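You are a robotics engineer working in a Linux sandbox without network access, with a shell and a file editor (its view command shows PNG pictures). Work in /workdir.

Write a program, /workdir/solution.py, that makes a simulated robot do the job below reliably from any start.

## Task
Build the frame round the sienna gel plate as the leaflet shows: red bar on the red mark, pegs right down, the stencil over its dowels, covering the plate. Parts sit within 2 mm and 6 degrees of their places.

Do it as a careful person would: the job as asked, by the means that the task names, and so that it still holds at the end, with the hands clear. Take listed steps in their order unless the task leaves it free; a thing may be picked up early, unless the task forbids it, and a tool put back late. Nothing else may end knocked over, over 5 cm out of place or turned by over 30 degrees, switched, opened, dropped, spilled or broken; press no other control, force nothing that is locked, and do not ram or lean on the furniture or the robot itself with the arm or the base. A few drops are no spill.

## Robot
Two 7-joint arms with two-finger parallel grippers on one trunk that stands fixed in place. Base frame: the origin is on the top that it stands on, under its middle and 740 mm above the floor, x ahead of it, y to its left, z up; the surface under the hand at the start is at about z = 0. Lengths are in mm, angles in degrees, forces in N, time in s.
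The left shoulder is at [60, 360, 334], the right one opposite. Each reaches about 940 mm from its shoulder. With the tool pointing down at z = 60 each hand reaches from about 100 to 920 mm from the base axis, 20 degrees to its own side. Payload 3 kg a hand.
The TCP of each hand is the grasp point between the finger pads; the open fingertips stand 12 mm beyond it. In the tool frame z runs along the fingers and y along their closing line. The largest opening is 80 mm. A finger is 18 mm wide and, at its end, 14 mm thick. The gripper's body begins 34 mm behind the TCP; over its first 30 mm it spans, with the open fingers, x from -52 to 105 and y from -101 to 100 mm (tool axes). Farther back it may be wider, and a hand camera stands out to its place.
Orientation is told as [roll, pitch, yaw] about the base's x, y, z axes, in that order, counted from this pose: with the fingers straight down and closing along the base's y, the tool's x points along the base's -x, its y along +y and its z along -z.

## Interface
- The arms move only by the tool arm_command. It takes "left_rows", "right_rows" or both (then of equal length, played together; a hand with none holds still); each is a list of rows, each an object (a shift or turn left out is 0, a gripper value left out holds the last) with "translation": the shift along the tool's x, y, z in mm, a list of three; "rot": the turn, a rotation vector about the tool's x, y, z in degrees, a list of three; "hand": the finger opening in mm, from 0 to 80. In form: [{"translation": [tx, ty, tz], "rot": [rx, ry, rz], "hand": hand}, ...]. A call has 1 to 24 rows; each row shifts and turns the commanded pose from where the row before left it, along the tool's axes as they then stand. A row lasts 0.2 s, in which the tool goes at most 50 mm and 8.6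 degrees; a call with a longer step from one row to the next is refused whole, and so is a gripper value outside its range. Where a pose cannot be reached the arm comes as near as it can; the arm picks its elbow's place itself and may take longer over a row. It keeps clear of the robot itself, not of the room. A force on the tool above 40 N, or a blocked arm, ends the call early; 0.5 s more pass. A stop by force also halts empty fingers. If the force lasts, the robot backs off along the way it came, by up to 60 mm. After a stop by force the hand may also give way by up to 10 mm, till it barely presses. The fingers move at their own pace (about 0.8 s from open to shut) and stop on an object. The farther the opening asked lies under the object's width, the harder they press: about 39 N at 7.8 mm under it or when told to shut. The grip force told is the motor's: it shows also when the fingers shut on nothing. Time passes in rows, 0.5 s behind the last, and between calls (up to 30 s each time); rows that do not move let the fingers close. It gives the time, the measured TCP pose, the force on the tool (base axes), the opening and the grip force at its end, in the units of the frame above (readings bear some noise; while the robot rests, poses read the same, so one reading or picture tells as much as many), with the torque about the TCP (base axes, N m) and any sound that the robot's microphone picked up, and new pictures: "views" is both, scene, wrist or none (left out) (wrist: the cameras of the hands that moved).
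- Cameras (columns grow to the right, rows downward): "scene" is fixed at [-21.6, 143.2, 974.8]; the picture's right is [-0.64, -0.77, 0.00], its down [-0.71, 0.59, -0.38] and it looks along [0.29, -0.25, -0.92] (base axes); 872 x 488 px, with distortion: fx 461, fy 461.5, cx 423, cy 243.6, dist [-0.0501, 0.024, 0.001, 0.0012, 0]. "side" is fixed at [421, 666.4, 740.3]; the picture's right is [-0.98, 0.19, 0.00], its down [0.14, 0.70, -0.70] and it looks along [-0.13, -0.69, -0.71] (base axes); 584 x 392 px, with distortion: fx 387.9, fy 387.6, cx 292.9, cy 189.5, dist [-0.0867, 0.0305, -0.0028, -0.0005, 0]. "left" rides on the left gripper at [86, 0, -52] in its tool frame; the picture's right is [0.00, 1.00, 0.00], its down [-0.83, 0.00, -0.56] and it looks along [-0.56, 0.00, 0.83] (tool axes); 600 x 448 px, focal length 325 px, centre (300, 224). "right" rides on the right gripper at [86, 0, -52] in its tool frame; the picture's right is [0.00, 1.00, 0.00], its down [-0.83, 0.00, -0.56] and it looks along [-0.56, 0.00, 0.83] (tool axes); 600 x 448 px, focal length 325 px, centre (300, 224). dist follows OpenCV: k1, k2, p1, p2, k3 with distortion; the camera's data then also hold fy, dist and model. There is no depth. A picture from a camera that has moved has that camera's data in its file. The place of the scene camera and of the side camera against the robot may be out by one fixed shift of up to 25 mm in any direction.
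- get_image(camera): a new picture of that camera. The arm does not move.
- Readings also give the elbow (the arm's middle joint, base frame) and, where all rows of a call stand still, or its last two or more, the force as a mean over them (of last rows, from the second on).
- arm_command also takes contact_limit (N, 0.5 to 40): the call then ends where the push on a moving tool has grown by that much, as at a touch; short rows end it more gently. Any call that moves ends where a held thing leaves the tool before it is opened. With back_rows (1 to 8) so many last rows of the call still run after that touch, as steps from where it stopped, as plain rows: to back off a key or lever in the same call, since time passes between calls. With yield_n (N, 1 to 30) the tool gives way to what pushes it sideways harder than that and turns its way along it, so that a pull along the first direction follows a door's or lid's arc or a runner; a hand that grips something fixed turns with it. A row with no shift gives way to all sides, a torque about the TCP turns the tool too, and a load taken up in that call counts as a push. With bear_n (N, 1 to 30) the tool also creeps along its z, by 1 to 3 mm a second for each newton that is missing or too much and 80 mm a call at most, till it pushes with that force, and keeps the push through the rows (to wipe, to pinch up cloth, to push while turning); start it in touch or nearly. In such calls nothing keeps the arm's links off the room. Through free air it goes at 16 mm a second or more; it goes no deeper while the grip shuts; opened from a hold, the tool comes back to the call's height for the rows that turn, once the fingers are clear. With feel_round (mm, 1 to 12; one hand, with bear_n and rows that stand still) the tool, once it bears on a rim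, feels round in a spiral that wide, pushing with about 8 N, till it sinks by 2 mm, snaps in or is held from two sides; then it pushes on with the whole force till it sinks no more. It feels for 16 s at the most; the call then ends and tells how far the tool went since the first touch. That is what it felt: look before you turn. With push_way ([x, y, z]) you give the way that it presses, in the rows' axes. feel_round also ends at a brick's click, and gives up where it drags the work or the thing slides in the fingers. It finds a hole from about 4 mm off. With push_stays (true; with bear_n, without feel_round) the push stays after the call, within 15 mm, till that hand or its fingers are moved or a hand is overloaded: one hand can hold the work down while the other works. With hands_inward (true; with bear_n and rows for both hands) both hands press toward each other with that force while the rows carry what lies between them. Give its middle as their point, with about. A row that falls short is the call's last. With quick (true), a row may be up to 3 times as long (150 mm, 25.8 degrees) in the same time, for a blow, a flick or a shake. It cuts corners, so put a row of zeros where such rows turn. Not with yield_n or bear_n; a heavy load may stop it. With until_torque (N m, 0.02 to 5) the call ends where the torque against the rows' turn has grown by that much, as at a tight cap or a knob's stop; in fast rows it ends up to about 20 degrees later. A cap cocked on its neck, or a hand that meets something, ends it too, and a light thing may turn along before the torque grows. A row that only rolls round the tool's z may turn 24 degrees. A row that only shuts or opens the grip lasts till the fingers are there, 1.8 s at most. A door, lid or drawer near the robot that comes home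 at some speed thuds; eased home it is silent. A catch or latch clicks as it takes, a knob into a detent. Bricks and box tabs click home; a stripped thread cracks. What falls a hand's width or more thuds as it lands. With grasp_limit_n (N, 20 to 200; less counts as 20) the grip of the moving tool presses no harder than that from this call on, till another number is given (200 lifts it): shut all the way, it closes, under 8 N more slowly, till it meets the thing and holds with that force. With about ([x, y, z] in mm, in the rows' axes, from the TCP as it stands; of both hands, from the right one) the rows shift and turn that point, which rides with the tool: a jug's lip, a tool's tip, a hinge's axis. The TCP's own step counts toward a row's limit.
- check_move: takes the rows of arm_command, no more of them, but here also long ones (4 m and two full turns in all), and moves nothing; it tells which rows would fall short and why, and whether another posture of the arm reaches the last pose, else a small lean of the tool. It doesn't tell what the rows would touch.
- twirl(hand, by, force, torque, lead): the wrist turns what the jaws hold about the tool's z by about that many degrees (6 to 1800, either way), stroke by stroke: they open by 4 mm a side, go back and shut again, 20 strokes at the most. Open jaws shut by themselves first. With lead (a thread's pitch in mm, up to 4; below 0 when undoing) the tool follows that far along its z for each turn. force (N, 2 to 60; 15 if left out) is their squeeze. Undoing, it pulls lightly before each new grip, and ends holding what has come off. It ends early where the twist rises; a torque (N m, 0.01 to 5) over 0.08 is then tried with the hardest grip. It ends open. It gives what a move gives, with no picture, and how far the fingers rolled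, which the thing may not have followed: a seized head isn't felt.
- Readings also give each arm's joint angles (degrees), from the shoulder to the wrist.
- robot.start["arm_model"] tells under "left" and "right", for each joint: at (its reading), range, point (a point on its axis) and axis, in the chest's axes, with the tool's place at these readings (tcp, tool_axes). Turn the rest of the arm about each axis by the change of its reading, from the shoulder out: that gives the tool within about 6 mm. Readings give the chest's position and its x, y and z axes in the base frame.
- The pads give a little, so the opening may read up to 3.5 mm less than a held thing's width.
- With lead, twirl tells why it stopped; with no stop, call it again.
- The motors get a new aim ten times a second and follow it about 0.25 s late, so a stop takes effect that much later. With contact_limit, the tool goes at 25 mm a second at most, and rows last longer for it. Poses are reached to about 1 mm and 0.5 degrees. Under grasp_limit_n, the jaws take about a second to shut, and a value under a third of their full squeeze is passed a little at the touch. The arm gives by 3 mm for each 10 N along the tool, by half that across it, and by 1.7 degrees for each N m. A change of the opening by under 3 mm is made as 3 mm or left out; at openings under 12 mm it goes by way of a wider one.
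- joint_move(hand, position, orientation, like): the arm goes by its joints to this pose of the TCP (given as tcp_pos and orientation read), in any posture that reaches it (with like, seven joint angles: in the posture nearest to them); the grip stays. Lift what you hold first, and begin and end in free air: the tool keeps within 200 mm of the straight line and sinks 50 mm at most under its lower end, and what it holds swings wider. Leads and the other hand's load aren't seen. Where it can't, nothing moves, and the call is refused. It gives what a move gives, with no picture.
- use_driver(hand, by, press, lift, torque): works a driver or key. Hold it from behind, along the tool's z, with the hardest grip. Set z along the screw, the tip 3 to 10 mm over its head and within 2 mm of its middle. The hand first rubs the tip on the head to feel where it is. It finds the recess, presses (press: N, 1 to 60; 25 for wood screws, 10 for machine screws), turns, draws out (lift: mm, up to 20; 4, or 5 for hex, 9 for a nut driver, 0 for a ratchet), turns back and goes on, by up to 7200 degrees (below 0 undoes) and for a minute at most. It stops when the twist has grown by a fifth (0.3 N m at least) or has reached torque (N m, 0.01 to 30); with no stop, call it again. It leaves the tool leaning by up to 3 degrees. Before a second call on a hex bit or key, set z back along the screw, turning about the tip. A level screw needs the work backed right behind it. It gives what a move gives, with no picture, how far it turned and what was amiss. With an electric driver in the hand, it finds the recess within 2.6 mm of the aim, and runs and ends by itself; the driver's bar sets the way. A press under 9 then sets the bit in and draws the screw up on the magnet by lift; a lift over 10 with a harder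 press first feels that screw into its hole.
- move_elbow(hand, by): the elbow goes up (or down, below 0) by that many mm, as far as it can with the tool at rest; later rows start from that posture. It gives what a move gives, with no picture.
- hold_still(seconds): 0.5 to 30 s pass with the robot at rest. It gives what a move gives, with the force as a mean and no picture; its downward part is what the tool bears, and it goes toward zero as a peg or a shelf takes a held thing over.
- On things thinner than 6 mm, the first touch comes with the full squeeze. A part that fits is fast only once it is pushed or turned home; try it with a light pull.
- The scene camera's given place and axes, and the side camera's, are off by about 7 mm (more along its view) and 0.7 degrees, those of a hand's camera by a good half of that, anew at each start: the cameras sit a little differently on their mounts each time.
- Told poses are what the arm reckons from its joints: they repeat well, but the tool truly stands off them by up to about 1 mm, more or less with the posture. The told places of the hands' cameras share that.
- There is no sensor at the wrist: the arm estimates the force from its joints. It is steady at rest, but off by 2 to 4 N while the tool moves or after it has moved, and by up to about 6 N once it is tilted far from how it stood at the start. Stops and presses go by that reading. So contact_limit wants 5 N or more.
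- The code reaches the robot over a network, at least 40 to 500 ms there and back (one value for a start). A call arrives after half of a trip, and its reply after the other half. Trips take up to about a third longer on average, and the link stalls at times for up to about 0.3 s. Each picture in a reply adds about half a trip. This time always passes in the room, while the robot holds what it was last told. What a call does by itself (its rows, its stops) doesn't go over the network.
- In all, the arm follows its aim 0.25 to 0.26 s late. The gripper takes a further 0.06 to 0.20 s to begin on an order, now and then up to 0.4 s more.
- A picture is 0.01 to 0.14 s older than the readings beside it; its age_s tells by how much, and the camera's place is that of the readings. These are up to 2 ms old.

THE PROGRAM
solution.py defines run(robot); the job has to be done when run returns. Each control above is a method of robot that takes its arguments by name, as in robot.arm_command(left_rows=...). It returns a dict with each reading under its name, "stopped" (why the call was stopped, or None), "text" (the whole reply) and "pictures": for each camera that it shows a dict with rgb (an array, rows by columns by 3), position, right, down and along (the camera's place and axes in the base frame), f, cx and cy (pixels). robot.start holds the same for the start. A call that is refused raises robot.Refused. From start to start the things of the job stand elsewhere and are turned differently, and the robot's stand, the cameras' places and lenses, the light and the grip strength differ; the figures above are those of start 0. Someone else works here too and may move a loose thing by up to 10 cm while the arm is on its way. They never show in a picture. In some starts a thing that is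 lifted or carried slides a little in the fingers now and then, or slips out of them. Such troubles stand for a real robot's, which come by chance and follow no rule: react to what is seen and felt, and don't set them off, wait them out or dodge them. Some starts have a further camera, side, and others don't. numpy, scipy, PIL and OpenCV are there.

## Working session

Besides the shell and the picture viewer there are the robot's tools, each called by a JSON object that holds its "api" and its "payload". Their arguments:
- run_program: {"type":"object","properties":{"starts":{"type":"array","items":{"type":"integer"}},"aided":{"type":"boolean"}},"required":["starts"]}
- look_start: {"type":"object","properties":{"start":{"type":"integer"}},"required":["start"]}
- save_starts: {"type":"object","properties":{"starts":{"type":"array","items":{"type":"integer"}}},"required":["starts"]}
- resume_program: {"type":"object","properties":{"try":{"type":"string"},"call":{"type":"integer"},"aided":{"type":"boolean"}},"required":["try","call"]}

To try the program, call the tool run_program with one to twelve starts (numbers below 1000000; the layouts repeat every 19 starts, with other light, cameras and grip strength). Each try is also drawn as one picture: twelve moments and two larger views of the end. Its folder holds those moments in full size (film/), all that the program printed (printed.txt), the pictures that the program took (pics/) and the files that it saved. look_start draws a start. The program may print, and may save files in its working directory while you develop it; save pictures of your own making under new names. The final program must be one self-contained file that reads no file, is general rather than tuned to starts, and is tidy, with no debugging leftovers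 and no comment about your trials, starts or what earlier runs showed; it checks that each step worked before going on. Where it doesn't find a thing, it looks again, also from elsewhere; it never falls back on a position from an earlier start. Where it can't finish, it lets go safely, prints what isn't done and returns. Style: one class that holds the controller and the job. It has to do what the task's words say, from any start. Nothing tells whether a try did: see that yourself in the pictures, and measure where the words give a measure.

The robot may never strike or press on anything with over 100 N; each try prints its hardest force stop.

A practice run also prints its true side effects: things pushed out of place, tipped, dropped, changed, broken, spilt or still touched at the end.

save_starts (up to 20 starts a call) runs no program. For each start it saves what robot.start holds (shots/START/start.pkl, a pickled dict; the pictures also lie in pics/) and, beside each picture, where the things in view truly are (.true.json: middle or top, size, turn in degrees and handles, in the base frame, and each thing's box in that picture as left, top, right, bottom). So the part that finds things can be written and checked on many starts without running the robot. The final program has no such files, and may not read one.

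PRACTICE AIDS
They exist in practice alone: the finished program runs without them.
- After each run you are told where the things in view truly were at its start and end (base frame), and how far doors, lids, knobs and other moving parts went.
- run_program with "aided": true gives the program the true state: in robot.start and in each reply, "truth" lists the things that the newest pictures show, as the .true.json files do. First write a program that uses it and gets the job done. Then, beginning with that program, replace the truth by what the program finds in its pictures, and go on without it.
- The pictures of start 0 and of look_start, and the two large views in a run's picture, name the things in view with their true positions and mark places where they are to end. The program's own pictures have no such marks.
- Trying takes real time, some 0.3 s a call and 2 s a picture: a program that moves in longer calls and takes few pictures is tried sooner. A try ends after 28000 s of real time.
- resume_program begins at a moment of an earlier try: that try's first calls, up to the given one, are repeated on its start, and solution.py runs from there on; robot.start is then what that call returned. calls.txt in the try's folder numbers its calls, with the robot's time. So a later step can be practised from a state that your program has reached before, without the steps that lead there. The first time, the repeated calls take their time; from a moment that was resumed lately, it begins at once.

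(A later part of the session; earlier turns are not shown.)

View /tmp/m.png

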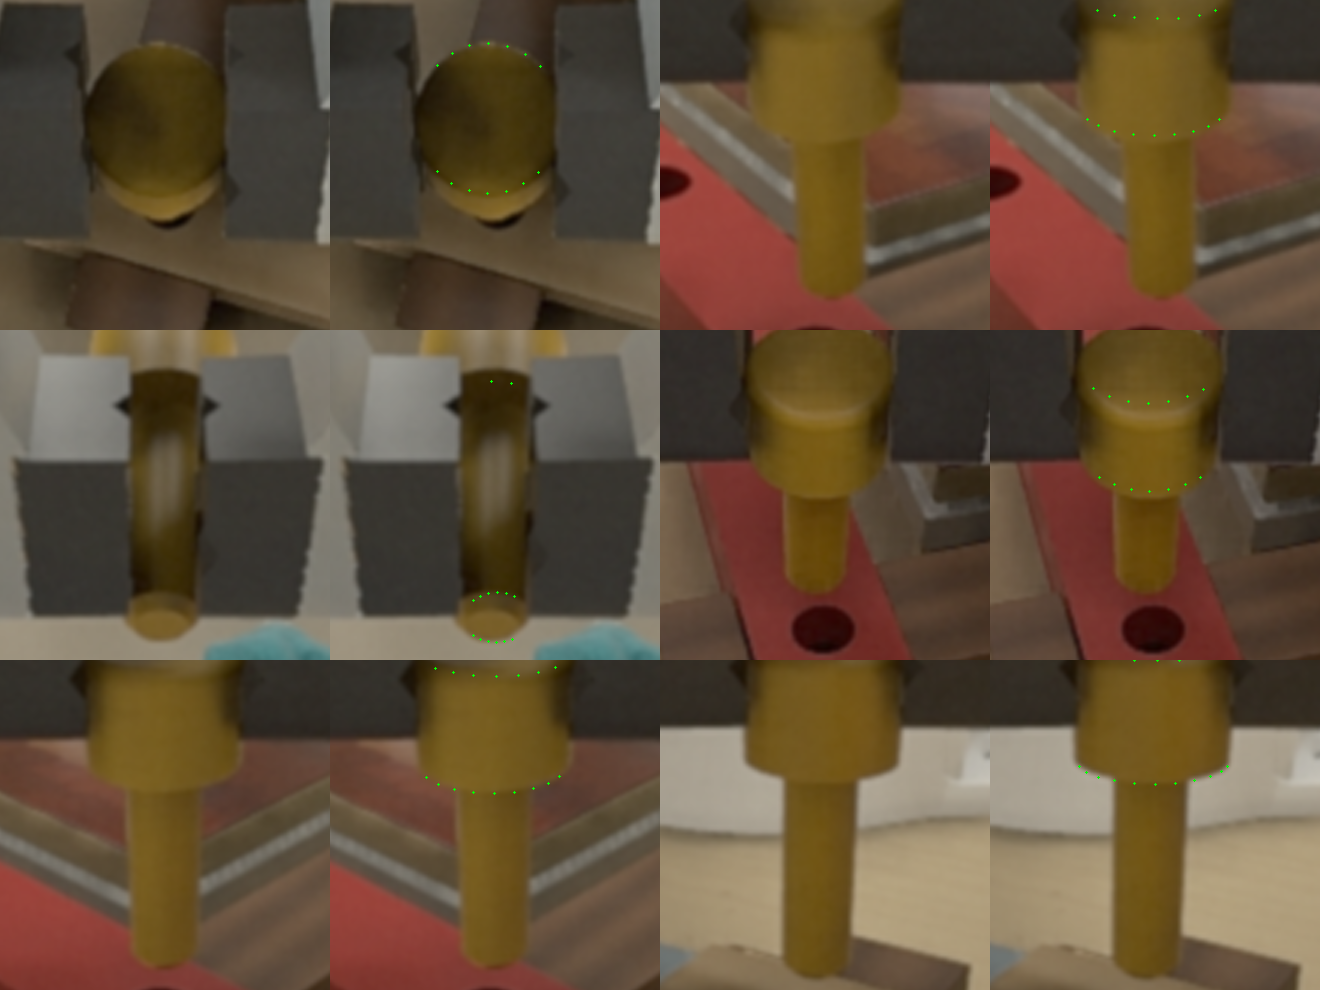

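```bash
cd /workdir && wc -l src/*.py && cat src/a_head.py
```

```text
  225 src/a_head.py
  206 src/b_arm.py
  132 src/c_fit.py
  248 src/d_find.py
  143 src/e_plan.py
  467 src/f_job.py
 1421 total
"""Builds the registration frame round the gel plate, in the order of its leaflet.

Poses are 4 x 4 matrices in the robot's base frame; lengths are in mm and angles in degrees.
"""
from contextlib import suppress
from functools import cache
from itertools import permutations, product
from types import SimpleNamespace

import cv2
import numpy as np
from numpy.linalg import inv, norm
from scipy.spatial.transform import Rotation

HANDS = {'left': 1, 'right': -1}
FINGERS_DOWN = np.diag([-1.0, 1.0, -1.0, 1.0])
CAMERA_PLACE = np.array([86.0, 0.0, -52.0])
CAMERA_LEAN = 34
TIP = 12.3
CELL = 2
UP = np.array([0.0, 0.0, 1.0])


def frame(x=0.0, y=0.0, z=0.0, roll=0.0, pitch=0.0, yaw=0.0):
    """The pose with this place and these turns about x, y and z, in that order."""
    pose = np.eye(4)
    pose[:3, :3] = Rotation.from_euler('xyz', [roll, pitch, yaw], degrees=True).as_matrix()
    pose[:3, 3] = x, y, z
    return pose


def tool_pose(point, yaw=0.0, pitch=0.0):
    """The tool at this point, turned from the pose with its fingers straight down."""
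    return frame(*point, 0, pitch, yaw) @ FINGERS_DOWN


def raised(pose, height):
    return frame(z=height) @ pose


def nudged(pose, shift=(0, 0, 0), turn=(0, 0, 0)):
    """The pose shifted, and turned about its own origin, along the base's axes."""
    result = pose.copy()
    result[:3, :3] = Rotation.from_rotvec(turn, degrees=True).as_matrix() @ pose[:3, :3]
    result[:3, 3] += shift
    return result


def squared(pose, direction):
    """The pose turned just so far that the nearest of its axes lies along the direction."""
    axis = max([*pose[:3, :3].T, *-pose[:3, :3].T], key=lambda axis: axis @ direction)
    return nudged(pose, turn=unit(np.cross(axis, direction)) * np.degrees(np.arccos(min(1, axis @ direction))))


def gap(start, goal):
    """The shift and the turn that nudge start onto goal."""
    turn = Rotation.from_matrix(goal[:3, :3] @ start[:3, :3].T).as_rotvec(degrees=True)
    return goal[:3, 3] - start[:3, 3], turn


def distance(start, goal):
    """How far two poses are apart, with a degree counted as a millimetre."""
    return norm(np.hstack(gap(start, goal)))


def placed(pose, points):
    """Points that are told in the pose's axes, in the axes that the pose is told in."""
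    return np.asarray(points, float) @ pose[:3, :3].T + pose[:3, 3]


def unit(vector):
    return vector / (norm(vector, axis=-1, keepdims=True) + 1e-12)


def heading(vector):
    return np.degrees(np.arctan2(vector[1], vector[0]))


def wrapped(angle, middle=0.0):
    """The same angle, within half a turn of the middle."""
    return (angle - middle + 180) % 360 - 180 + middle


def rectangle(x0, x1, y0, y1, z):
    corners = [(x0, y0, z), (x1, y0, z), (x1, y1, z), (x0, y1, z)]
    return list(zip(corners, corners[1:] + corners[:1]))


def shape(boxes=(), rods=(), lines=(), rings=(), spacing=3.0):
    """A model: solid boxes (x0, x1, y0, y1, z0, z1) and rods along z (radius, z0, z1), with
    points strung along its straight edges (from, to) and its round ones (x, y, z, radius)."""
    points, tangents = [np.empty((0, 3))], [np.empty((0, 3))]
    for start, end in np.array(lines, float).reshape(-1, 2, 3):
        length = norm(end - start)
        steps = np.linspace(1.5, length - 1.5, max(3, int(length / spacing)))
        points.append(start + np.outer(steps, unit(end - start)))
        tangents.append(np.tile(unit(end - start), (len(steps), 1)))
    angles = np.linspace(0, 2 * np.pi, 24, endpoint=False)
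    for x, y, z, radius in rings:
        points.append([x, y, z] + radius * np.c_[np.cos(angles), np.sin(angles), 0 * angles])
        tangents.append(np.c_[-np.sin(angles), np.cos(angles), 0 * angles])
    boxes = np.array(boxes, float).reshape(-1, 3, 2)
    solids = [np.array(list(product(*box))) for box in boxes]
    solids += [np.array([(r * np.cos(a), r * np.sin(a), z) for a in angles for z in ends]) for r, *ends in rods]
    return SimpleNamespace(points=np.vstack(points), tangents=np.vstack(tangents),
                           boxes=boxes, rods=rods, solids=solids)


def bar_shape(length, height, lap, notch_side, wide_holes=()):
    """A 20 mm wide bar along x with a drilled half lap at +-lap; notch_side is 1 for the top."""
    face, end = notch_side * height / 2, length / 2
    floor = face - notch_side * 8
    stops = [-end, -lap - 10.45, -lap + 10.45, lap - 10.45, lap + 10.45, end]
    spans = list(zip(stops, stops[1:], [face, floor, face, floor, face]))
    profile = [(-end, -face), *((x, z) for x0, x1, z in spans for x in (x0, x1)), (end, -face)]
    lines = [((x, -10, z), (x, 10, z)) for x, z in profile]
    for (x0, z0), (x1, z1) in zip(profile, profile[1:] + profile[:1]):
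        lines += [((x0, y, z0), (x1, y, z1)) for y in (-10, 10)]
    rings = [(x, 0, z, 4.1) for x in (-lap, lap) for z in (-face, floor)]
    rings += [(x, 0, z, 6.05) for x in wide_holes for z in (-face, face)]
    boxes = [(-end, end, -10, 10, *sorted((-face, floor)))]
    boxes += [(x0, x1, -10, 10, -height / 2, height / 2) for x0, x1, _ in spans[::2]]
    return shape(boxes, lines=lines, rings=rings)


def finger_shape(opening):
    """The fingers in the tool's frame. Their edges are where the dark pads meet the white fingers."""
    boxes, lines = [], []
    for side in (1, -1):
        def out(y):
            return side * (opening / 2 + y)
        boxes += [(-11, 11, *sorted((out(-1), out(16))), -7, 12),
                  (-12, 12, *sorted((out(5), out(28))), -34, -4)]
        lines += [((8.8, out(9.4), -6), (8.8, out(9.4), 9)), ((8, out(7.4), -6.4), (-8, out(7.4), -6.4))]
    return shape(boxes), shape(lines=lines, spacing=1)


@cache
def body_points():
    """Points on the gripper's body, camera and wrist, in the tool's frame."""
    camera = (45, -45), (60, -52), (76, -55), (86, -48), (98, -43), (113, -65)
    wrist = [(60 * np.cos(angle), 60 * np.sin(angle)) for angle in np.arange(12) * np.pi / 6]
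    return np.array([*product(range(-30, 31, 10), range(-104, 105, 8), (-29,)),
                     *product(range(-54, -30, 8), range(-24, 25, 8), (-39,)),
                     *((x, y, z) for x, z in camera for y in (-16, 0, 16)),
                     *((x, y, z) for x, y in wrist for z in (-110, -190, -270))])


@cache
def hand_points(opening):
    """Points on the whole hand with its fingers this far open, in the tool's frame."""
    outline = (0, TIP), (5, TIP), (10, TIP), (14.3, TIP), (0, 4), (14.3, 4), (16, -5), (22, -15), (28, -25)
    fingers = [(x, side * (opening / 2 + y), z) for x in (-9, -3, 3, 9) for side in (1, -1) for y, z in outline]
    return np.vstack([fingers, body_points()])


def kind(model, colour, stances, tips=0.0, width=0.0):
    """A kind of thing.

    colour: the ranges of log(red / green) and log(blue / green) against the base's wood, and of
    log(blue) against the surroundings. stances: the ways that it can rest, each as the
    (length, width, height) of the coloured patch seen from above, with its poses about that patch.
    tips: how high above its middle the fingertips hold it. width: what they close on."""
    return SimpleNamespace(**vars(model), colour=np.reshape(colour, (3, 2)), stances=stances, tips=tips, width=width)


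def bar_kind(colour, tips, length, height, *details):
    """A kind of bar, which can rest on any of its long faces."""
    rolls = [frame(z=height / 2), frame(z=height / 2, roll=180), frame(z=10, roll=90), frame(z=10, roll=-90)]
    return kind(bar_shape(length, height, *details), colour, [((length, 20, height), rolls)], tips, 20)


# The base's origin is the middle of its top, with x toward the red mark. The bars and the
# stencil's rail run along their x and the rods along their z; z is up in the finished frame.
RED = (0.45, 1.4, 0.0, 0.5, -2, 0.3)
BASE = kind(
    shape(boxes=[(-100, 100, -125, 125, -12, -3), (-40, 40, -65.5, 65.5, 0, 8), (-38, 38, -63.5, 63.5, 8, 15.5),
                 *((-100, 100, y0, y1, -3, 0) for y0, y1 in ((-125, -100.4), (-79.6, 79.6), (100.4, 125)))],
          lines=[*rectangle(-100, 100, -125, 125, 0), *rectangle(54, 74, -70, 70, 0),
                 *rectangle(-37.7, 37.7, -63.2, 63.2, 16),
                 *rectangle(-86.4, 86.4, 79.6, 100.4, 0), *rectangle(-86.4, 86.4, -100.4, -79.6, 0)],
          rings=[(x, y, -3, 4.1) for x in (-64, 64) for y in (-90, 90)]),
    RED, [((140, 20, 12), [frame(0, -64 * side, 12, yaw=90 * side) for side in (1, -1)])])
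TRAY_RIM = [(-39, -64.5, 8), (39, -64.5, 8), (39, 64.5, 8), (-39, 64.5, 8)]
BOARD = shape([(-115, 185, -365, 365, -24, -12)])
FITTINGS = shape([(-88, -62, -345, -155, -12, 8), (-88, -62, 170, 270, -12, -4),
                  *((x, x + 50, y, y + 50, -12, -2) for x in (-110, 60) for y in (-137, 87))])
SURROUNDINGS = shape([*((193 + 15 * step, 410, -225, 225, -24, 21 * step) for step in range(13)),
                      (-130, 130, -630, -440, -24, 70), (-300, 410, -750, -630, -24, 900)])
ROBOT_ROOM = [(shape([(0, 105, -70, 70, 0, 900)]), frame()),
              *((shape(rods=[(102, 0, 420)]), frame(60, 360 * side)) for side in HANDS.values())]
KINDS = {
    'side bar': bar_kind((0.0, 0.15, 0.04, 0.25, -2, -0.1), 2.2, 172, 19, 64, 1),
    'red bar': bar_kind(RED, 0.7, 224, 16, 90, -1, (-40, 40)),
    'pale bar': bar_kind((-0.02, 0.1, -0.14, 0.02, -0.4, 0.7), 0.7, 224, 16, 90, -1),
    'stencil': kind(
        shape(boxes=[(-66, 66, -11, 11, -6, 6), (-66, 66, 11, 105, -6, -5.5)],
              lines=[*rectangle(-66, 66, -11, 11, 6), *rectangle(-66, 66, -11, 11, -5.5),
                     *rectangle(-66, 66, 11, 105, -5.5)[1:]],
              rings=[(x, 0, z, 6.5) for x in (-40, 40) for z in (-6, 6)]),
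        (-0.22, -0.05, 0.15, 0.38, -3, -0.3),
        [((132, 22, 12), [frame(z=z, roll=roll, yaw=yaw) for z, roll in ((6.8, 0), (10, 16)) for yaw in (0, 180)])],
        -2.8, 22),
    'peg': kind(
        shape(rods=[(7.8, 6.8, 17.1), (3.8, -17.1, 6.8)],
              rings=[(0, 0, 17.4, 7.6), (0, 0, 6.5, 7.6), (0, 0, -17.4, 3.1)]),
        (-0.02, 0.3, -2.5, -0.28, -3, 0.3),
        [((15, 15, 35), [frame(z=17.5)]), ((15, 15, 12), [frame(z=17.5, roll=180)]),
         ((35, 11, 9), [frame(z=7, pitch=82, yaw=yaw) for yaw in (0, 180)])],
        8, 16),
    'dowel': kind(
        shape(rods=[(6, -16.5, 16.5)], rings=[(0, 0, s * z, r) for s in (1, -1) for z, r in ((18, 4.5), (16.5, 6))]),
        (-0.23, -0.08, 0.16, 0.45, 0.27, 3),
        [((9, 9, 36), [frame(z=18)]), ((33, 5, 11), [frame(z=6, pitch=90)])],
        1.2, 12),
}
# The parts and their places on the base, in the leaflet's order.
STEPS = [
    *(('side bar', frame(0, y, 6.5)) for y in (-90, 90)),
    ('red bar', frame(64, 0, 8, yaw=90)),
    ('pale bar', frame(-64, 0, 8, yaw=90)),
    *(('peg', frame(x, y, 9.4)) for x, y in ((64, 90), (-64, -90), (-64, 90), (64, -90))),
    *(('dowel', frame(64, y, 18)) for y in (-40, 40)),
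    ('stencil', frame(64, 0, 22.8, yaw=90)),
]
```

```bash
cd /workdir && cat src/c_fit.py
```

```text
    # ------------------------------------------------------------------ fitting models to pictures

    def view(self, hand):
        """The hand's picture from the last reply, with the place of its calibrated camera."""
        picture = self.state['pictures'][hand]
        return SimpleNamespace(
            hand=hand, tool=self.tool(hand), camera=self.tool(hand) @ self.mounts[hand], opening=self.opening(hand),
            focal=picture['f'], centre=np.array([picture['cx'], picture['cy']]) - 0.5,
            image=cv2.GaussianBlur(picture['rgb'].astype(np.float32), (0, 0), 0.7))

    @staticmethod
    def project(view, points):
        """Pixels of the points, and the points in the camera's axes."""
        local = placed(inv(view.camera), points)
        return local[..., :2] / np.maximum(local[..., 2:], 1) * view.focal + view.centre, local

    @staticmethod
    def sample(image, pixels):
        pixels = pixels.astype(np.float32)
        return cv2.remap(image, pixels[..., 0], pixels[..., 1], cv2.INTER_LINEAR, borderMode=cv2.BORDER_REPLICATE)

    @staticmethod
    def hidden(points, eye, model, pose):
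        """Which of the points the model at this pose hides from the eye."""
        start = placed(inv(pose), points)
        ray = placed(inv(pose), eye) - start + 1e-7
        cuts = (model.boxes + [0.03, -0.03] - start[:, None, :, None]) / ray[:, None, :, None]
        enter, leave = cuts.min(3).max(2), cuts.max(3).min(2)
        result = ((enter < leave) & (leave > 0) & (enter < 1)).any(1)
        for radius, z0, z1 in model.rods:
            square = (ray[:, :2] ** 2).sum(1)
            middle = -(start[:, :2] * ray[:, :2]).sum(1) / square
            miss = ((start[:, :2] + middle[:, None] * ray[:, :2]) ** 2).sum(1)
            half = np.sqrt(np.maximum((radius - 0.05) ** 2 - miss, 0) / square)
            cuts = ([z0 + 0.03, z1 - 0.03] - start[:, 2:]) / ray[:, 2:]
            enter, leave = np.maximum(middle - half, cuts.min(1)), np.minimum(middle + half, cuts.max(1))
            result |= (enter < leave) & (leave > 0) & (enter < 1)
        return result

    def visible(self, view, points, covers):
        """Which of the points lie in the picture, hidden by none of the (model, pose) covers."""
        pixels, local = self.project(view, points)
        seen = (local[:, 2] > 20) & (pixels > 3).all(1) & (pixels < np.array(view.image.shape[1::-1]) - 4).all(1)
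        for model, pose in covers:
            seen[seen] = ~self.hidden(points[seen], view.camera[:3, 3], model, pose)
        return seen

    def find_edges(self, model, pose, view, covers, reach):
        """Looks for the picture's edge within reach pixels of each visible edge point of the model.

        Gives for each point the offset to that edge, its contrast, how the offset changes with the
        pose, and whether the point lies on an edge that runs along the model's length."""
        points, tangents = [model.points], [model.tangents]
        eye = placed(inv(pose), view.camera[:3, 3])
        for radius, z0, z1 in model.rods:
            if norm(eye[:2]) > radius:
                for side in (1, -1):
                    angle = np.radians(heading(eye)) + side * np.arccos(radius / norm(eye[:2]))
                    heights = np.arange(z0 + 1, z1 - 0.5, 1.5)
                    points.append([(radius * np.cos(angle), radius * np.sin(angle), z) for z in heights])
                    tangents.append(np.tile(UP, (len(heights), 1)))
        points, tangents = placed(pose, np.vstack(points)), np.vstack(tangents)
        seen = self.visible(view, points, [(model, pose), *covers])
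        points, tangents = points[seen], tangents[seen]
        if not seen.any():
            return np.empty((0, 9))
        pixels, local = self.project(view, points)
        along = unit(self.project(view, points + 0.1 * tangents @ pose[:3, :3].T)[0] - pixels)
        across = along[:, ::-1] * [1, -1]
        offsets = np.arange(-reach - 1.5, reach + 1.6, 0.5)
        line = pixels[:, None] + offsets[:, None] * across[:, None]
        profile = np.mean([self.sample(view.image, line + step * along[:, None]) for step in (-1.2, 0, 1.2)], 0)
        contrast = norm(profile[:, 4:] - profile[:, :-4], axis=2)
        before, here, after, offsets = contrast[:, :-2], contrast[:, 1:-1], contrast[:, 2:], offsets[3:-3]
        merit = ((here >= before) & (here > after)) * np.minimum(here, 40) * np.exp(-(offsets / reach) ** 2)
        best = np.arange(len(points)), merit.argmax(1)
        bend = np.minimum(before[best] - 2 * here[best] + after[best], -1e-6)
        offset = offsets[best[1]] + np.clip((before[best] - after[best]) / bend / 4, -0.5, 0.5)
        slope = np.c_[across, -(across * local[:, :2]).sum(1) / local[:, 2]] * view.focal / local[:, 2:]
        slope = slope @ view.camera[:3, :3].T
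        lengthwise = np.abs(tangents[:, 2 if model.rods else 0]) > 0.999
        return np.c_[offset, here[best] * (merit[best] > 0), slope,
                     np.radians(np.cross(points - pose[:3, 3], slope)), lengthwise]

    def fit(self, model, guess, views, doubt, covers=(), reach=8, fingers=True):
        """Moves the model from the guess onto the edges in the views.

        doubt is how far the guess may be out: in mm along, and degrees about, the model's axes.
        Gives the pose and its quality, the share of the model's edges that were found."""
        axes = np.kron(np.eye(2), guess[:3, :3])
        trust = axes @ np.diag(np.array(doubt, float) ** -2) @ axes.T
        covers = [[*covers, self.fingers(view)] if fingers else covers for view in views]
        pose = guess
        for reach in [reach, *(r for r in (10, 7, 5, 3, 2, 1.5) if r < reach), 1.5]:
            edges = np.vstack([self.find_edges(model, pose, *seen, reach) for seen in zip(views, covers)])
            if len(edges) < 20:
                return guess, 0.0
            offset, contrast, slope, step = edges[:, 0], edges[:, 1], edges[:, 2:8], np.zeros(6)
            for width in reach * np.array([0.6, 0.6, 0.3, 0.3, 0.3]):
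                weight = np.clip(contrast / 20 - 0.15, 0, 1) / (1 + ((offset - slope @ step) / width) ** 2) ** 2
                weighted = slope.T * weight * min(1, 3 / reach) ** 2
                pull = weighted @ offset + trust @ np.hstack(gap(pose, guess))
                step = np.linalg.solve(weighted @ slope + trust, pull)
            pose = nudged(pose, step[:3], step[3:])
        found = np.clip(contrast / 6 - 0.5, 0, 1) * np.exp(-((offset - slope @ step) / 0.9) ** 2)
        groups = [found[edges[:, 8] == lengthwise] for lengthwise in (0, 1)]
        return pose, float(np.average([group.sum() / (len(group) + 2) for group in groups],
                                      weights=[min(len(group), 25) for group in groups]))

    def best_fit(self, model, guesses, *details, **options):
        """The best of the fits that begin at these guesses."""
        return max((self.fit(model, guess, *details, **options) for guess in guesses),
                   key=lambda fit: fit[1], default=(None, 0.0))

    def calibrate_on_fingers(self, view, twist=0.001):
        """Corrects the camera's place on the hand so that the fingers stand where they are seen.

        twist is how far, in degrees, its turn may be out. Gives the quality of the fit."""
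        edges = finger_shape(view.opening)[1]
        shifts = np.array(list(product(np.arange(-12, 12.1, 0.8), repeat=3)))
        shifts += placed(inv(view.tool), view.camera[:3, 3]) - CAMERA_PLACE
        light = np.log(view.image.mean(2) + 8)
        outer, inner = (self.sample(light, self.project(view, placed(view.tool, points + shifts[:, None]))[0])
                        for points in (edges.points + np.sign(edges.points) * [0, step, 0] for step in (0.6, -0.6)))
        shift = shifts[np.clip(outer - inner, -0.4, 0.4).mean(1).argmax()]
        tool, quality = self.fit(edges, view.tool @ frame(*shift), [view], (2, 2, 2, twist, 0.001, twist),
                                 reach=3, fingers=False)
        if quality > 0.5:
            view.camera = view.tool @ inv(tool) @ view.camera
            self.mounts[view.hand] = inv(view.tool) @ view.camera
        return quality
```

```bash
cd /workdir && cat src/f_job.py
```

```text
    # ------------------------------------------------------------------ taking and handing over

    def look_again(self, hand, part, spread):
        """Fits the part anew in the hand's last picture. Gives the motion from its old pose to the new one."""
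        model, view, before = KINDS[part.kind], self.view(hand), part.pose
        guesses = [before, *(nudged(before, shift) for shift in product((-spread, spread), (-spread, spread), (0,)))]
        fits = [self.fit_loose(model, guess, view, 7) for guess in guesses + part.rivals]
        best = max(fits, key=lambda fit: fit[1] - min(0.1, 0.01 * distance(before, fit[0])))
        pose, quality = self.refit_widely(model, *best, view)
        if quality < (0.3 if model.rods else 0.5):
            self.forget(part)
            self.mistaken.append(part)
            raise self.lost(part.kind, before, 'is not where it was seen')
        part.pose, part.rivals = pose, []
        shift, turn = gap(before, pose)
        if norm(shift) > 8 or pose[:3, 2] @ before[:3, 2] < 0.94:
            raise RuntimeError(f'the {part.kind} rests otherwise than it seemed')
        if model.rods:
            turn = UP * wrapped(heading(pose[:3, 2]) - heading(before[:3, 2])) * (abs(pose[2, 2]) < 0.8)
        return nudged(before, shift, turn) @ inv(before)

    def take(self, part, plan):
        """Grips the part and lifts it. It looks on the way down, and again before the fingers shut."""
        hand, grip = plan.hand, plan.grip
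        self.travel(hand, raised(grip, 65), opening=max(50, plan.width + plan.spare), look=True)
        grip = self.look_again(hand, part, 3) @ grip
        self.move(hand, [raised(grip, 30)], 15, opening=plan.width + plan.spare)
        self.move(hand, [raised(grip, 6)], 4, contact_limit=10)
        self.move(hand, [grip], 2, contact_limit=10, look=True)
        shown = self.visible(self.view(hand), placed(part.pose, KINDS[part.kind].points), self.fixed_things())
        if shown.mean() > 0.55 and norm(gap(grip, self.look_again(hand, part, 2) @ grip)[0]) > 4:
            raise RuntimeError(f'the {part.kind} is not between the fingers')
        self.forget(part)
        self.grasp(hand, part.kind, part.pose, plan.width)
        self.rise(hand, 20, 5)

    def grasp(self, hand, name, pose, width):
        """Shuts the fingers on the part at this pose."""
        held = self.as_held(name, pose, self.tool(hand))
        self.set_fingers(hand, 0)
        if not 4 < self.opening(hand) < width + 6:
            raise self.lost(name, pose, 'is not between the shut fingers')
        self.load = SimpleNamespace(hand=hand, kind=name, pose=held)

    def release(self, hand, spare=8):
        """Opens the fingers a little, makes sure that they are free, and draws them up."""
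        self.load = None
        for _ in range(3):
            self.set_fingers(hand, min(80, self.opening(hand) + spare))
            if self.state[f'{hand}_grip_force'] < 5:
                break
        self.rise(hand, 30, 7)

    def fit_load(self, view):
        """Finds out how the load lies in the fingers, where it may have slid."""
        model, expected = KINDS[self.load.kind], view.tool @ self.load.pose
        near = [(0, 0, 0), (0, 3, 0), (0, 6, 0), (4, 0, 0), (-4, 0, 0), (0, 1, 5), (0, 1, -5), (0, 1, 11), (0, 1, -11)]
        doubt, fits = (0.5, 0.5, 1.5, 0.7, 0.7, 1) if model.rods else (1.5, 1, 2, 0.5, 1, 1), []
        for slides in (near, product((0, 5, -5, 10, -10), (-10, -5, 0, 4), (0,))):
            fits += [self.fit(model, view.tool @ frame(x, 0, z, pitch=pitch) @ self.load.pose, [view], doubt, reach=6)
                     for x, z, pitch in slides]
            pose, quality = max(fits, key=lambda fit: fit[1] - min(0.15, 0.035 * distance(expected, fit[0])))
            if quality > 0.45 or model.rods:
                break
        if quality < 0.25 or self.opening(view.hand) < 4:
            raise RuntimeError(f'the {self.load.kind} is not seen in the fingers')
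        self.load.pose = inv(view.tool) @ pose
        return model, pose

    def set_down(self, spot):
        """Lowers the load onto a free spot and lets go."""
        hand, name = self.load.hand, self.load.kind
        put = spot @ inv(self.load.pose)
        self.travel(hand, raised(put, 14))
        self.play(hand, self.rows(self.tool(hand), [raised(put, -1)], 1.2, 2), contact_limit=7)
        self.release(hand)
        self.parts.append(SimpleNamespace(kind=name, pose=spot, merit=0.5, rivals=[]))

    def hand_over(self, part, plan, second):
        """Takes the part and holds it out aslant. The other hand takes it with the second grip, told in its axes."""
        self.take(part, plan)
        giver, taker = plan.hand, self.other(plan.hand)
        self.travel(giver, plan.put, look=True)
        model, pose = self.fit_load(self.view(giver))
        grip = pose @ second
        self.travel(taker, grip @ frame(z=-110), opening=40)
        self.move(taker, [grip @ frame(z=-50)], 20, look=True)
        covers = [(finger_shape(self.opening(giver))[0], self.tool(giver))]
        seen, quality = self.fit(model, pose, [self.view(taker)], (2, 2, 0.7, 1, 1, 1), covers)
        if quality < 0.25:
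            raise RuntimeError(f'the {part.kind} is not seen in the other hand')
        grip = nudged(grip, seen[:3, 3] - pose[:3, 3])
        self.move(taker, [grip @ frame(z=-22)], 10)
        self.move(taker, [grip], 3, contact_limit=10)
        self.grasp(taker, part.kind, seen, model.width)
        self.set_fingers(giver, 40)
        back = self.tool(giver) @ frame(z=-55)
        self.move(giver, [back, tool_pose((back[0, 3], 200 * HANDS[giver], 240), self.wrist_yaw(giver, back)[0])], 20)
        self.park(giver)
        if self.wound_up(taker):
            self.rise(taker, 50)
            self.go_by_joints(taker, self.tool(taker))

    def stand_up(self, part, slot):
        """Takes a lying rod by one end, for the other hand to take it lengthwise. Gives whether there was a way."""
        model, seat, meetings = KINDS[part.kind], self.base @ slot.pose, {}
        for giver, side in HANDS.items():
            can_finish = self.strain(self.other(giver), tool_pose(seat[:3, 3] + 25 * UP)) < 3
            twists = (0, 20, -20) if can_finish else ()
            meetings[giver] = [frame(435, 0, 125, pitch=45, yaw=twist - 90 * side) for twist in twists]
        for end in [part.pose] + [part.pose @ frame(roll=180)] * (part.kind == 'dowel'):
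            ahead = unit(end[:3, 2])
            across = unit(np.cross(UP, ahead))
            part.pose = end.copy()
            part.pose[:3, :2] = np.c_[np.cross(across, ahead), across]
            plan = self.plan(part, self.grips(part, for_hand_over=True), meetings)
            if plan:
                self.hand_over(part, plan, self.grip_at(frame(), model.tips + 2, 180))
                puts = [seat @ frame(yaw=yaw) @ inv(self.load.pose) for yaw in range(0, 360, 15)]
                easiest = np.argmin([self.strain(self.load.hand, put) for put in puts])
                self.load.pose = self.load.pose @ frame(yaw=-15 * easiest)
                return True
        return False

    def roll_over(self, part):
        """Rolls a bar by a quarter turn, from hand to hand, and lays it down. Gives whether there was a way."""
        roll = self.roll_of(part.pose)
        turn = 90 * np.sign(roll)
        meetings = {giver: [frame(430, 0, 150, roll - turn / 2, 0, 180 * (turn * side < 0))]
                    for giver, side in HANDS.items()}
        plan = self.plan(part, self.grips(part, for_hand_over=True), meetings)
        if plan:
            first = frame(roll=roll) @ inv(self.as_held(part.kind, part.pose, plan.grip))
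            self.hand_over(part, plan, frame(roll=turn - roll) @ frame(yaw=180) @ first)
            self.put_aside()
        return bool(plan)

    def lay_out(self, part, slot):
        """Moves a part to a free spot where it may be easier to take. Gives whether there was a way."""
        spots = [spot for spot in self.free_spots(part) if distance(spot, part.pose) > 40
                 and (slot.kind != 'stencil' or self.handy(spot, self.base @ slot.pose))]
        plan = self.plan(part, self.grips(part), dict.fromkeys(HANDS, spots))
        if plan:
            self.take(part, plan)
            self.set_down(spots[plan.goal])
        return bool(plan)

    def shove(self, part):
        """Pushes a lying rod out of a corner where no grip gets at it. Gives whether there was a way."""
        options = sorted(product(HANDS, self.lanes(part)), key=lambda option: self.strain(option[0], option[1][0]))
        for hand, (start, end) in options[:10]:
            if self.reaches(hand, [start, end]):
                self.travel(hand, raised(start, 65), opening=80, look=True)
                self.look_again(hand, part, 3)
                self.forget(part)
                self.last_seen[part.kind] = end[:3, 3]
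                self.set_fingers(hand, 0)
                self.move(hand, [raised(start, 20)], 15)
                self.play(hand, self.rows(self.tool(hand), [start, end], 4, 2), contact_limit=10)
                self.rise(hand, 40)
                return True
        return False

    def pick(self, part, slot):
        """Takes a part that is the right way up with a grip that serves to put it in. Gives whether there was a way."""
        turns = range(0, 360, 15 if KINDS[part.kind].rods else 360 if part.kind == 'stencil' else 180)
        goals = [self.base @ slot.pose @ frame(yaw=turn) for turn in turns]
        plan = self.plan(part, self.grips(part), dict.fromkeys(HANDS, goals))
        if plan:
            self.take(part, plan)
            self.load.pose = self.load.pose @ frame(yaw=-turns[plan.goal])
        return bool(plan)

    # ------------------------------------------------------------------ putting parts in

    def aim(self, slot, lift, aside=0):
        """Holds the load above its place and measures both in one picture. Gives the pose of the place."""
        hand = self.load.hand
        self.travel(hand, self.base @ slot.pose @ frame(0, aside, lift + 8) @ inv(self.load.pose))
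        for _ in range(3):
            hover = self.base @ slot.pose @ frame(0, aside, lift)
            self.move(hand, [hover @ inv(self.load.pose)], 5, 2, look=True)
            view = self.view(hand)
            load = self.fit_load(view)
            self.track_base(view, [load])
            shift, turn = gap(load[1], self.base @ slot.pose @ frame(0, aside, lift))
            if norm(shift) < 3 and norm(turn) < 2.5:
                return self.seat(slot, view, [load])
            self.rise(hand, 6)
        raise RuntimeError(f'the {slot.kind} does not stay put in the fingers')

    def seat(self, slot, view, covers=()):
        """Where the part belongs. Pegs, dowels and stencil go by the bar under them, which has a little play."""
        if slot.kind.endswith('bar'):
            return self.base @ slot.pose
        bar = self.slots[2 if slot.pose[0, 3] > 0 else 3]
        model, play = KINDS[bar.kind], (0.5, 0.5, 0.02, 0.02, 0.02, 0.2)
        covers = [*covers, *(thing for thing in self.work() if thing[0] is not model)]
        pose, quality = self.fit(model, self.base @ bar.pose, [view], play, covers, 3)
        if quality < 0.35:
            raise RuntimeError(f'the {bar.kind} is not seen in its place')
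        return pose @ inv(bar.pose) @ slot.pose

    def roll_in(self, slot, seat, steps):
        """Leads a bar through (along, outward, lift, roll) steps, rolled about its outer lower edge."""
        outward = np.sign(slot.pose[:3, 1] @ slot.pose[:3, 3])
        edge = np.array([0, 10 * outward, KINDS[slot.kind].boxes[:, 2].min()])
        hand, hold = self.load.hand, frame(*-edge) @ inv(self.load.pose)
        way = [seat @ frame(*(edge + [along, outward * out, lift]), -outward * roll) @ hold
               for along, out, lift, roll in steps]
        self.move(hand, way[:1], 4, 2)
        if self.play(hand, self.rows(self.tool(hand), way[1:], 0.7, 0.7)):
            self.play(hand, self.rows(self.tool(hand), way[-2:], 0.7, 0.7))

    def put_side_bar(self, slot):
        """Dips one edge into the pocket, lets the pocket's ends and wall guide it, and lays it flat."""
        self.roll_in(slot, self.aim(slot, 16), [
            (-1.8, -1.5, 6, 5), (-1.8, -1.5, -0.5, 5), (2, -1.5, -0.5, 5), (-1.5, -1.5, -0.5, 5), (0, -1.5, -0.5, 5),
            (0, 1.8, -0.5, 5), (0, 1.5, -1.5, 0), (0, 0, -2, 0)])
        self.release(self.load.hand, 4.5)

    def put_cross_bar(self, slot):
        """Lays the bar in the side bars' notches, a little off lengthwise, and nudges it home."""
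        hand = self.load.hand
        end = -HANDS[hand] * np.sign((self.base @ slot.pose)[1, 0])
        seat = self.aim(slot, 24)
        self.roll_in(slot, seat, [(6 * end, out, lift, roll) for out, lift, roll in (
            (-1.5, 19, 5), (-1.5, 13, 5), (1.8, 13, 5), (1.5, 12, 0), (0, 11, 0), (0, 7.5, 0))])
        self.release(hand, 9)
        self.nudge(hand, slot, seat, end, 0.7)

    def nudge_poses(self, slot, seat, end):
        """The poses in which the shut fingers just touch this end of the seated bar."""
        return [self.grip_at(seat, 4, yaw, slide=(KINDS[slot.kind].points[:, 0].max() + 9) * end) for yaw in (0, 180)]

    def nudge(self, hand, slot, seat, end, beyond):
        """Pushes a bar lengthwise from this end, to a little beyond its place, so that it drops in."""
        push = min(self.nudge_poses(slot, seat, end), key=lambda pose: self.strain(hand, pose))
        back = seat[:3, 0] * end
        self.travel(hand, nudged(push, 11 * back + 26 * UP), opening=0)
        self.move(hand, [nudged(push, 11 * back)], 4, contact_limit=10)
        self.play(hand, self.rows(self.tool(hand), [nudged(push, -beyond * back)], 1, 1))
        self.move(hand, [nudged(push, 4 * back), nudged(push, 4 * back + 35 * UP)], 6)

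    def push_down(self, hand, goal, entry, firmness):
        """Pushes the tool down to the goal step by step, giving way sideways. Gives how far it is short.

        It pushes gently while it is still entry mm or more above the goal, then with up to firmness N."""
        self.play(hand, [{}] * 2)
        idle, before = self.force(hand), np.inf
        for _ in range(45):
            shift, push = gap(self.tool(hand), goal)[0], self.force(hand) - idle
            short = -shift[2]
            bottomed = short < 1 and before - short < 0.4 and push[2] > 6
            if short < -1.2 or bottomed or push[2] > (min(firmness, 17) if short > entry else firmness):
                break
            step = np.r_[np.clip(0.35 * shift[:2] + 0.06 * push[:2], -0.6, 0.6), -2.0] @ self.tool(hand)[:3, :3]
            before = short
            self.play(hand, [{'translation': (step / 2).tolist()}] * 2 + [{}] * 2)
        self.play(hand, self.rows(self.tool(hand), [raised(self.tool(hand), max(0, push[2] - 3) * 0.3)], 2, 1))
        return short

    def put_straight_in(self, slot, depth, firmness, aside=0):
        """Lowers a peg, a dowel or the stencil by depth mm into its place, feeling round where it catches."""
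        hand = self.load.hand
        goal = self.aim(slot, depth + 7, aside) @ inv(self.load.pose)
        self.move(hand, [raised(goal, depth + 6)], 4, 1)
        self.move(hand, [raised(goal, depth + 2)], 1.5, 1)
        for attempt in range(3):
            if attempt:
                down = -UP @ self.tool(hand)[:3, :3]
                self.play(hand, [{}] * 3, bear_n=12, feel_round=2 + attempt, push_way=down.tolist())
                self.rise(hand, 2)
                if short > depth - 4 > -gap(self.tool(hand), goal)[0][2] - 3:
                    goal[:2, 3] = self.tool(hand)[:2, 3]
            short = self.push_down(hand, goal, depth - 2.5, firmness)
            if short < 1.2:
                break
        if short > depth - 4:
            self.rise(hand, 20, 4)
            raise RuntimeError(f'the {slot.kind} does not go in')
        self.release(hand, 11)

    def stand_over(self, slot, lift, opening):
        """Brings a hand over a place. Gives that hand, and its pose with the fingertips on the seated part."""
        top, seat = KINDS[slot.kind].points[:, 2].max(), self.base @ slot.pose
        hand, goal = self.easiest([self.grip_at(frame(*seat[:3, 3]), top, yaw) for yaw in range(0, 360, 30)])
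        self.travel(hand, raised(goal, lift), opening=opening)
        return hand, goal

    def press(self, slot, proud):
        """Presses a part that stands proud of its place down with the shut fingertips."""
        hand, goal = self.stand_over(slot, proud + 25, 0)
        self.move(hand, [raised(goal, proud + 3)], 4)
        self.push_down(hand, goal, np.inf, 33)
        self.rise(hand, 30)
        return hand

    def straighten(self, slot, lean):
        """Squeezes a rod that leans this way in its hole upright between the flat pads."""
        model = KINDS[slot.kind]
        upright = frame(*(self.base @ slot.pose)[:3, 3], yaw=heading(lean) + 90)
        hand, grip = self.easiest([self.grip_at(upright, model.tips + 2, yaw) for yaw in (0, 180)])
        self.travel(hand, raised(grip, 30), opening=model.width + 14)
        self.move(hand, [grip], 4, contact_limit=10)
        self.set_fingers(hand, 0)
        self.release(hand, 14)
        return hand

    def measure(self, hand, slot):
        """Looks at a place from the hand over it, and from high above.

        Gives the pose of the part there and how far its corners are out along its own axes, or None."""
        model, views = KINDS[slot.kind], []
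        self.rise(hand, 35, 20, opening=80, look=True)
        for view in (self.view(hand), self.look_down(hand, self.base[0, 3] + 15, self.base[1, 3], 250)):
            self.track_base(view, [(model, self.base @ slot.pose)])
            views.append((view, self.base))
        for view, base in views:
            view.camera, view.tool = (self.base @ inv(base) @ pose for pose in (view.camera, view.tool))
        seat = self.base @ slot.pose
        doubt = (0.7, 0.7, 3, 2, 2, 1) if model.rods else (3, 2, 3, 3, 2, 1)
        guesses = [seat @ frame(z=lift) for lift in (0, 3, 8, 14)]
        guesses += [seat @ frame(0, y, 4, roll) for y in (-2, 2) for roll in (24, -24) if slot.kind.endswith('bar')]
        pose, quality = self.best_fit(model, guesses, [view for view, _ in views], doubt, self.work(), reach=6)
        return (pose, placed(inv(seat) @ pose, model.solids[0]) - model.solids[0]) if quality > 0.35 else None

    def confirm(self, slot, hand=None):
        """Makes sure that the part in this place sits right down, and touches it up if need be.

        hand is the one that has just let go of it."""
        is_bar, is_rod = slot.kind.endswith('bar'), bool(KINDS[slot.kind].rods)
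        limits = [1.8] * 4 if is_bar else [1.6 if hand and is_rod else 2.3, 2.3, 2.3, 2.3]
        hand = hand or self.stand_over(slot, 30, 80)[0]
        for attempt, limit in enumerate(limits):
            found = self.measure(hand, slot)
            if found is None:
                slot.filled = False
                raise self.lost(slot.kind, self.base @ slot.pose, 'is not seen in its place')
            pose, errors = found
            along, across, proud = errors.mean(0)
            slot.done = proud < 1.2 and np.abs(errors).max() < limit
            if slot.done:
                return
            if is_bar and attempt < 3 and np.abs(errors[:, 1]).max() < 3 and abs(along) < 10 and proud < 10:
                end, seat = np.sign(along), self.base @ slot.pose
                hand = self.easiest(self.nudge_poses(slot, seat, end))[0]
                self.nudge(hand, slot, seat, end, 0.7 + 0.7 * attempt)
            elif is_rod and proud < 1.2 and 2 < np.degrees(norm(pose[:2, 2])) < 14:
                hand = self.straighten(slot, pose[:3, 2])
            elif not is_bar and max(abs(along), abs(across)) < 3:
                hand = self.press(slot, errors[:, 2].max())
            else:
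                slot.filled = False
                self.parts.append(SimpleNamespace(kind=slot.kind, pose=pose, merit=0.5, rivals=[]))
                break
        raise RuntimeError(f'the {slot.kind} does not sit right down')

    # ------------------------------------------------------------------ the job

    def fetch(self, slot, moves=3):
        """Gets a part for this place into a hand, the right way up. One that lies on the base is taken first."""
        if self.missing(slot.kind):
            self.survey([slot.kind], self.last_seen.get(slot.kind))
        if not self.loose(slot.kind):
            self.survey([slot.kind], self.last_seen.get(slot.kind), doubtful=True)
        if not self.loose(slot.kind):
            self.mistaken = []
            raise RuntimeError(f'no {slot.kind} is found')

        def rank(part):
            place = placed(inv(self.base), part.pose[:3, 3])
            return (np.abs(place[:2]) > (105, 130)).any(), part.pose[2, 2] < 0.8, norm(place - slot.pose[:3, 3])
        parts = sorted(self.loose(slot.kind), key=rank)
        for part in parts:
            upright, lying = part.pose[2, 2] > 0.8, KINDS[part.kind].rods and abs(part.pose[2, 2]) < 0.8
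            if upright and self.pick(part, slot) or lying and self.stand_up(part, slot):
                return
            rolled = part.kind.endswith('bar') and self.roll_of(part.pose)
            if moves and (rolled and self.roll_over(part) or self.lay_out(part, slot) or lying and self.shove(part)):
                return self.fetch(slot, moves - 1)
        self.mistaken += parts
        self.parts = [part for part in self.parts if part.kind != slot.kind]
        raise RuntimeError(f'no hand can take the {slot.kind}')

    def install(self, slot):
        """Does one step of the leaflet: fetches the part, puts it in and checks it."""
        if self.base_lost:
            self.find_base()
        if slot.filled:
            return self.confirm(slot)
        self.fetch(slot)
        hand = self.load.hand
        if slot.kind == 'side bar':
            self.put_side_bar(slot)
        elif slot.kind == 'peg':
            self.put_straight_in(slot, 23.6, 28)
        elif slot.kind == 'dowel':
            self.put_straight_in(slot, 16, 32)
        elif slot.kind == 'stencil':
            self.put_straight_in(slot, 20, 15, aside=28)
        else:
            self.put_cross_bar(slot)
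        slot.filled = True
        self.confirm(slot, hand)

    def put_aside(self):
        """Sets the load down on a free spot or, failing that, on whatever lies under it."""
        hand = self.load.hand
        try:
            self.rise(hand, 25, 5)
            upright = tool_pose(self.tool(hand)[:3, 3], self.wrist_yaw(hand, self.tool(hand))[0])
            part = SimpleNamespace(kind=self.load.kind, pose=upright @ self.load.pose)
            spots = sorted(self.free_spots(part), key=lambda spot: self.strain(hand, spot @ inv(self.load.pose)))
            if spots:
                self.set_down(spots[0])
        except RuntimeError as trouble:
            print(f'Setting down: {trouble}')
        if self.load:
            tool = self.tool(hand)
            self.last_seen[self.load.kind] = tool[:3, 3]
            self.play(hand, self.rows(tool, [raised(tool, 20 - tool[2, 3])], 2, 2), contact_limit=7)
            self.release(hand)

    def recover(self):
        """Puts down what is still held and draws both hands up."""
        if self.load:
            self.last_seen[self.load.kind] = self.tool(self.load.hand)[:3, 3]
            if self.opening(self.load.hand) > 4:
                self.put_aside()
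        self.load = None
        for hand in HANDS:
            if self.tool(hand)[2, 3] < 150:
                self.release(hand)

    def persist(self, title, tries, step, *arguments):
        """Tries a step till it works, clearing up after each failure. Gives whether it worked."""
        for attempt in range(tries + 1):
            try:
                if attempt:
                    self.recover()
                if attempt < tries:
                    step(*arguments)
                    return True
            except (RuntimeError, self.robot.Refused) as trouble:
                print(f'{title}: {trouble}')
        return False

    def prepare(self):
        """Finds the base, calibrates both hand cameras on it and looks for the parts."""
        self.find_base()
        for hand in HANDS:
            self.calibrate(self.other(hand))
        self.survey(list(KINDS))

    def build(self):
        """Does the steps in their order, as far as they work, and takes the hands away."""
        if self.persist('Looking round', 3, self.prepare):
            for slot in self.slots:
                self.tried = []
                if not self.persist(f'Fitting a {slot.kind}', 12, self.install, slot):
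                    break
        for hand in HANDS:
            self.persist('Clearing the hands', 2, self.park, hand)
        left = [slot.kind for slot in self.slots if not slot.done]
        print(f'Not done: {", ".join(left)}.' if left else 'The frame is built.')
```

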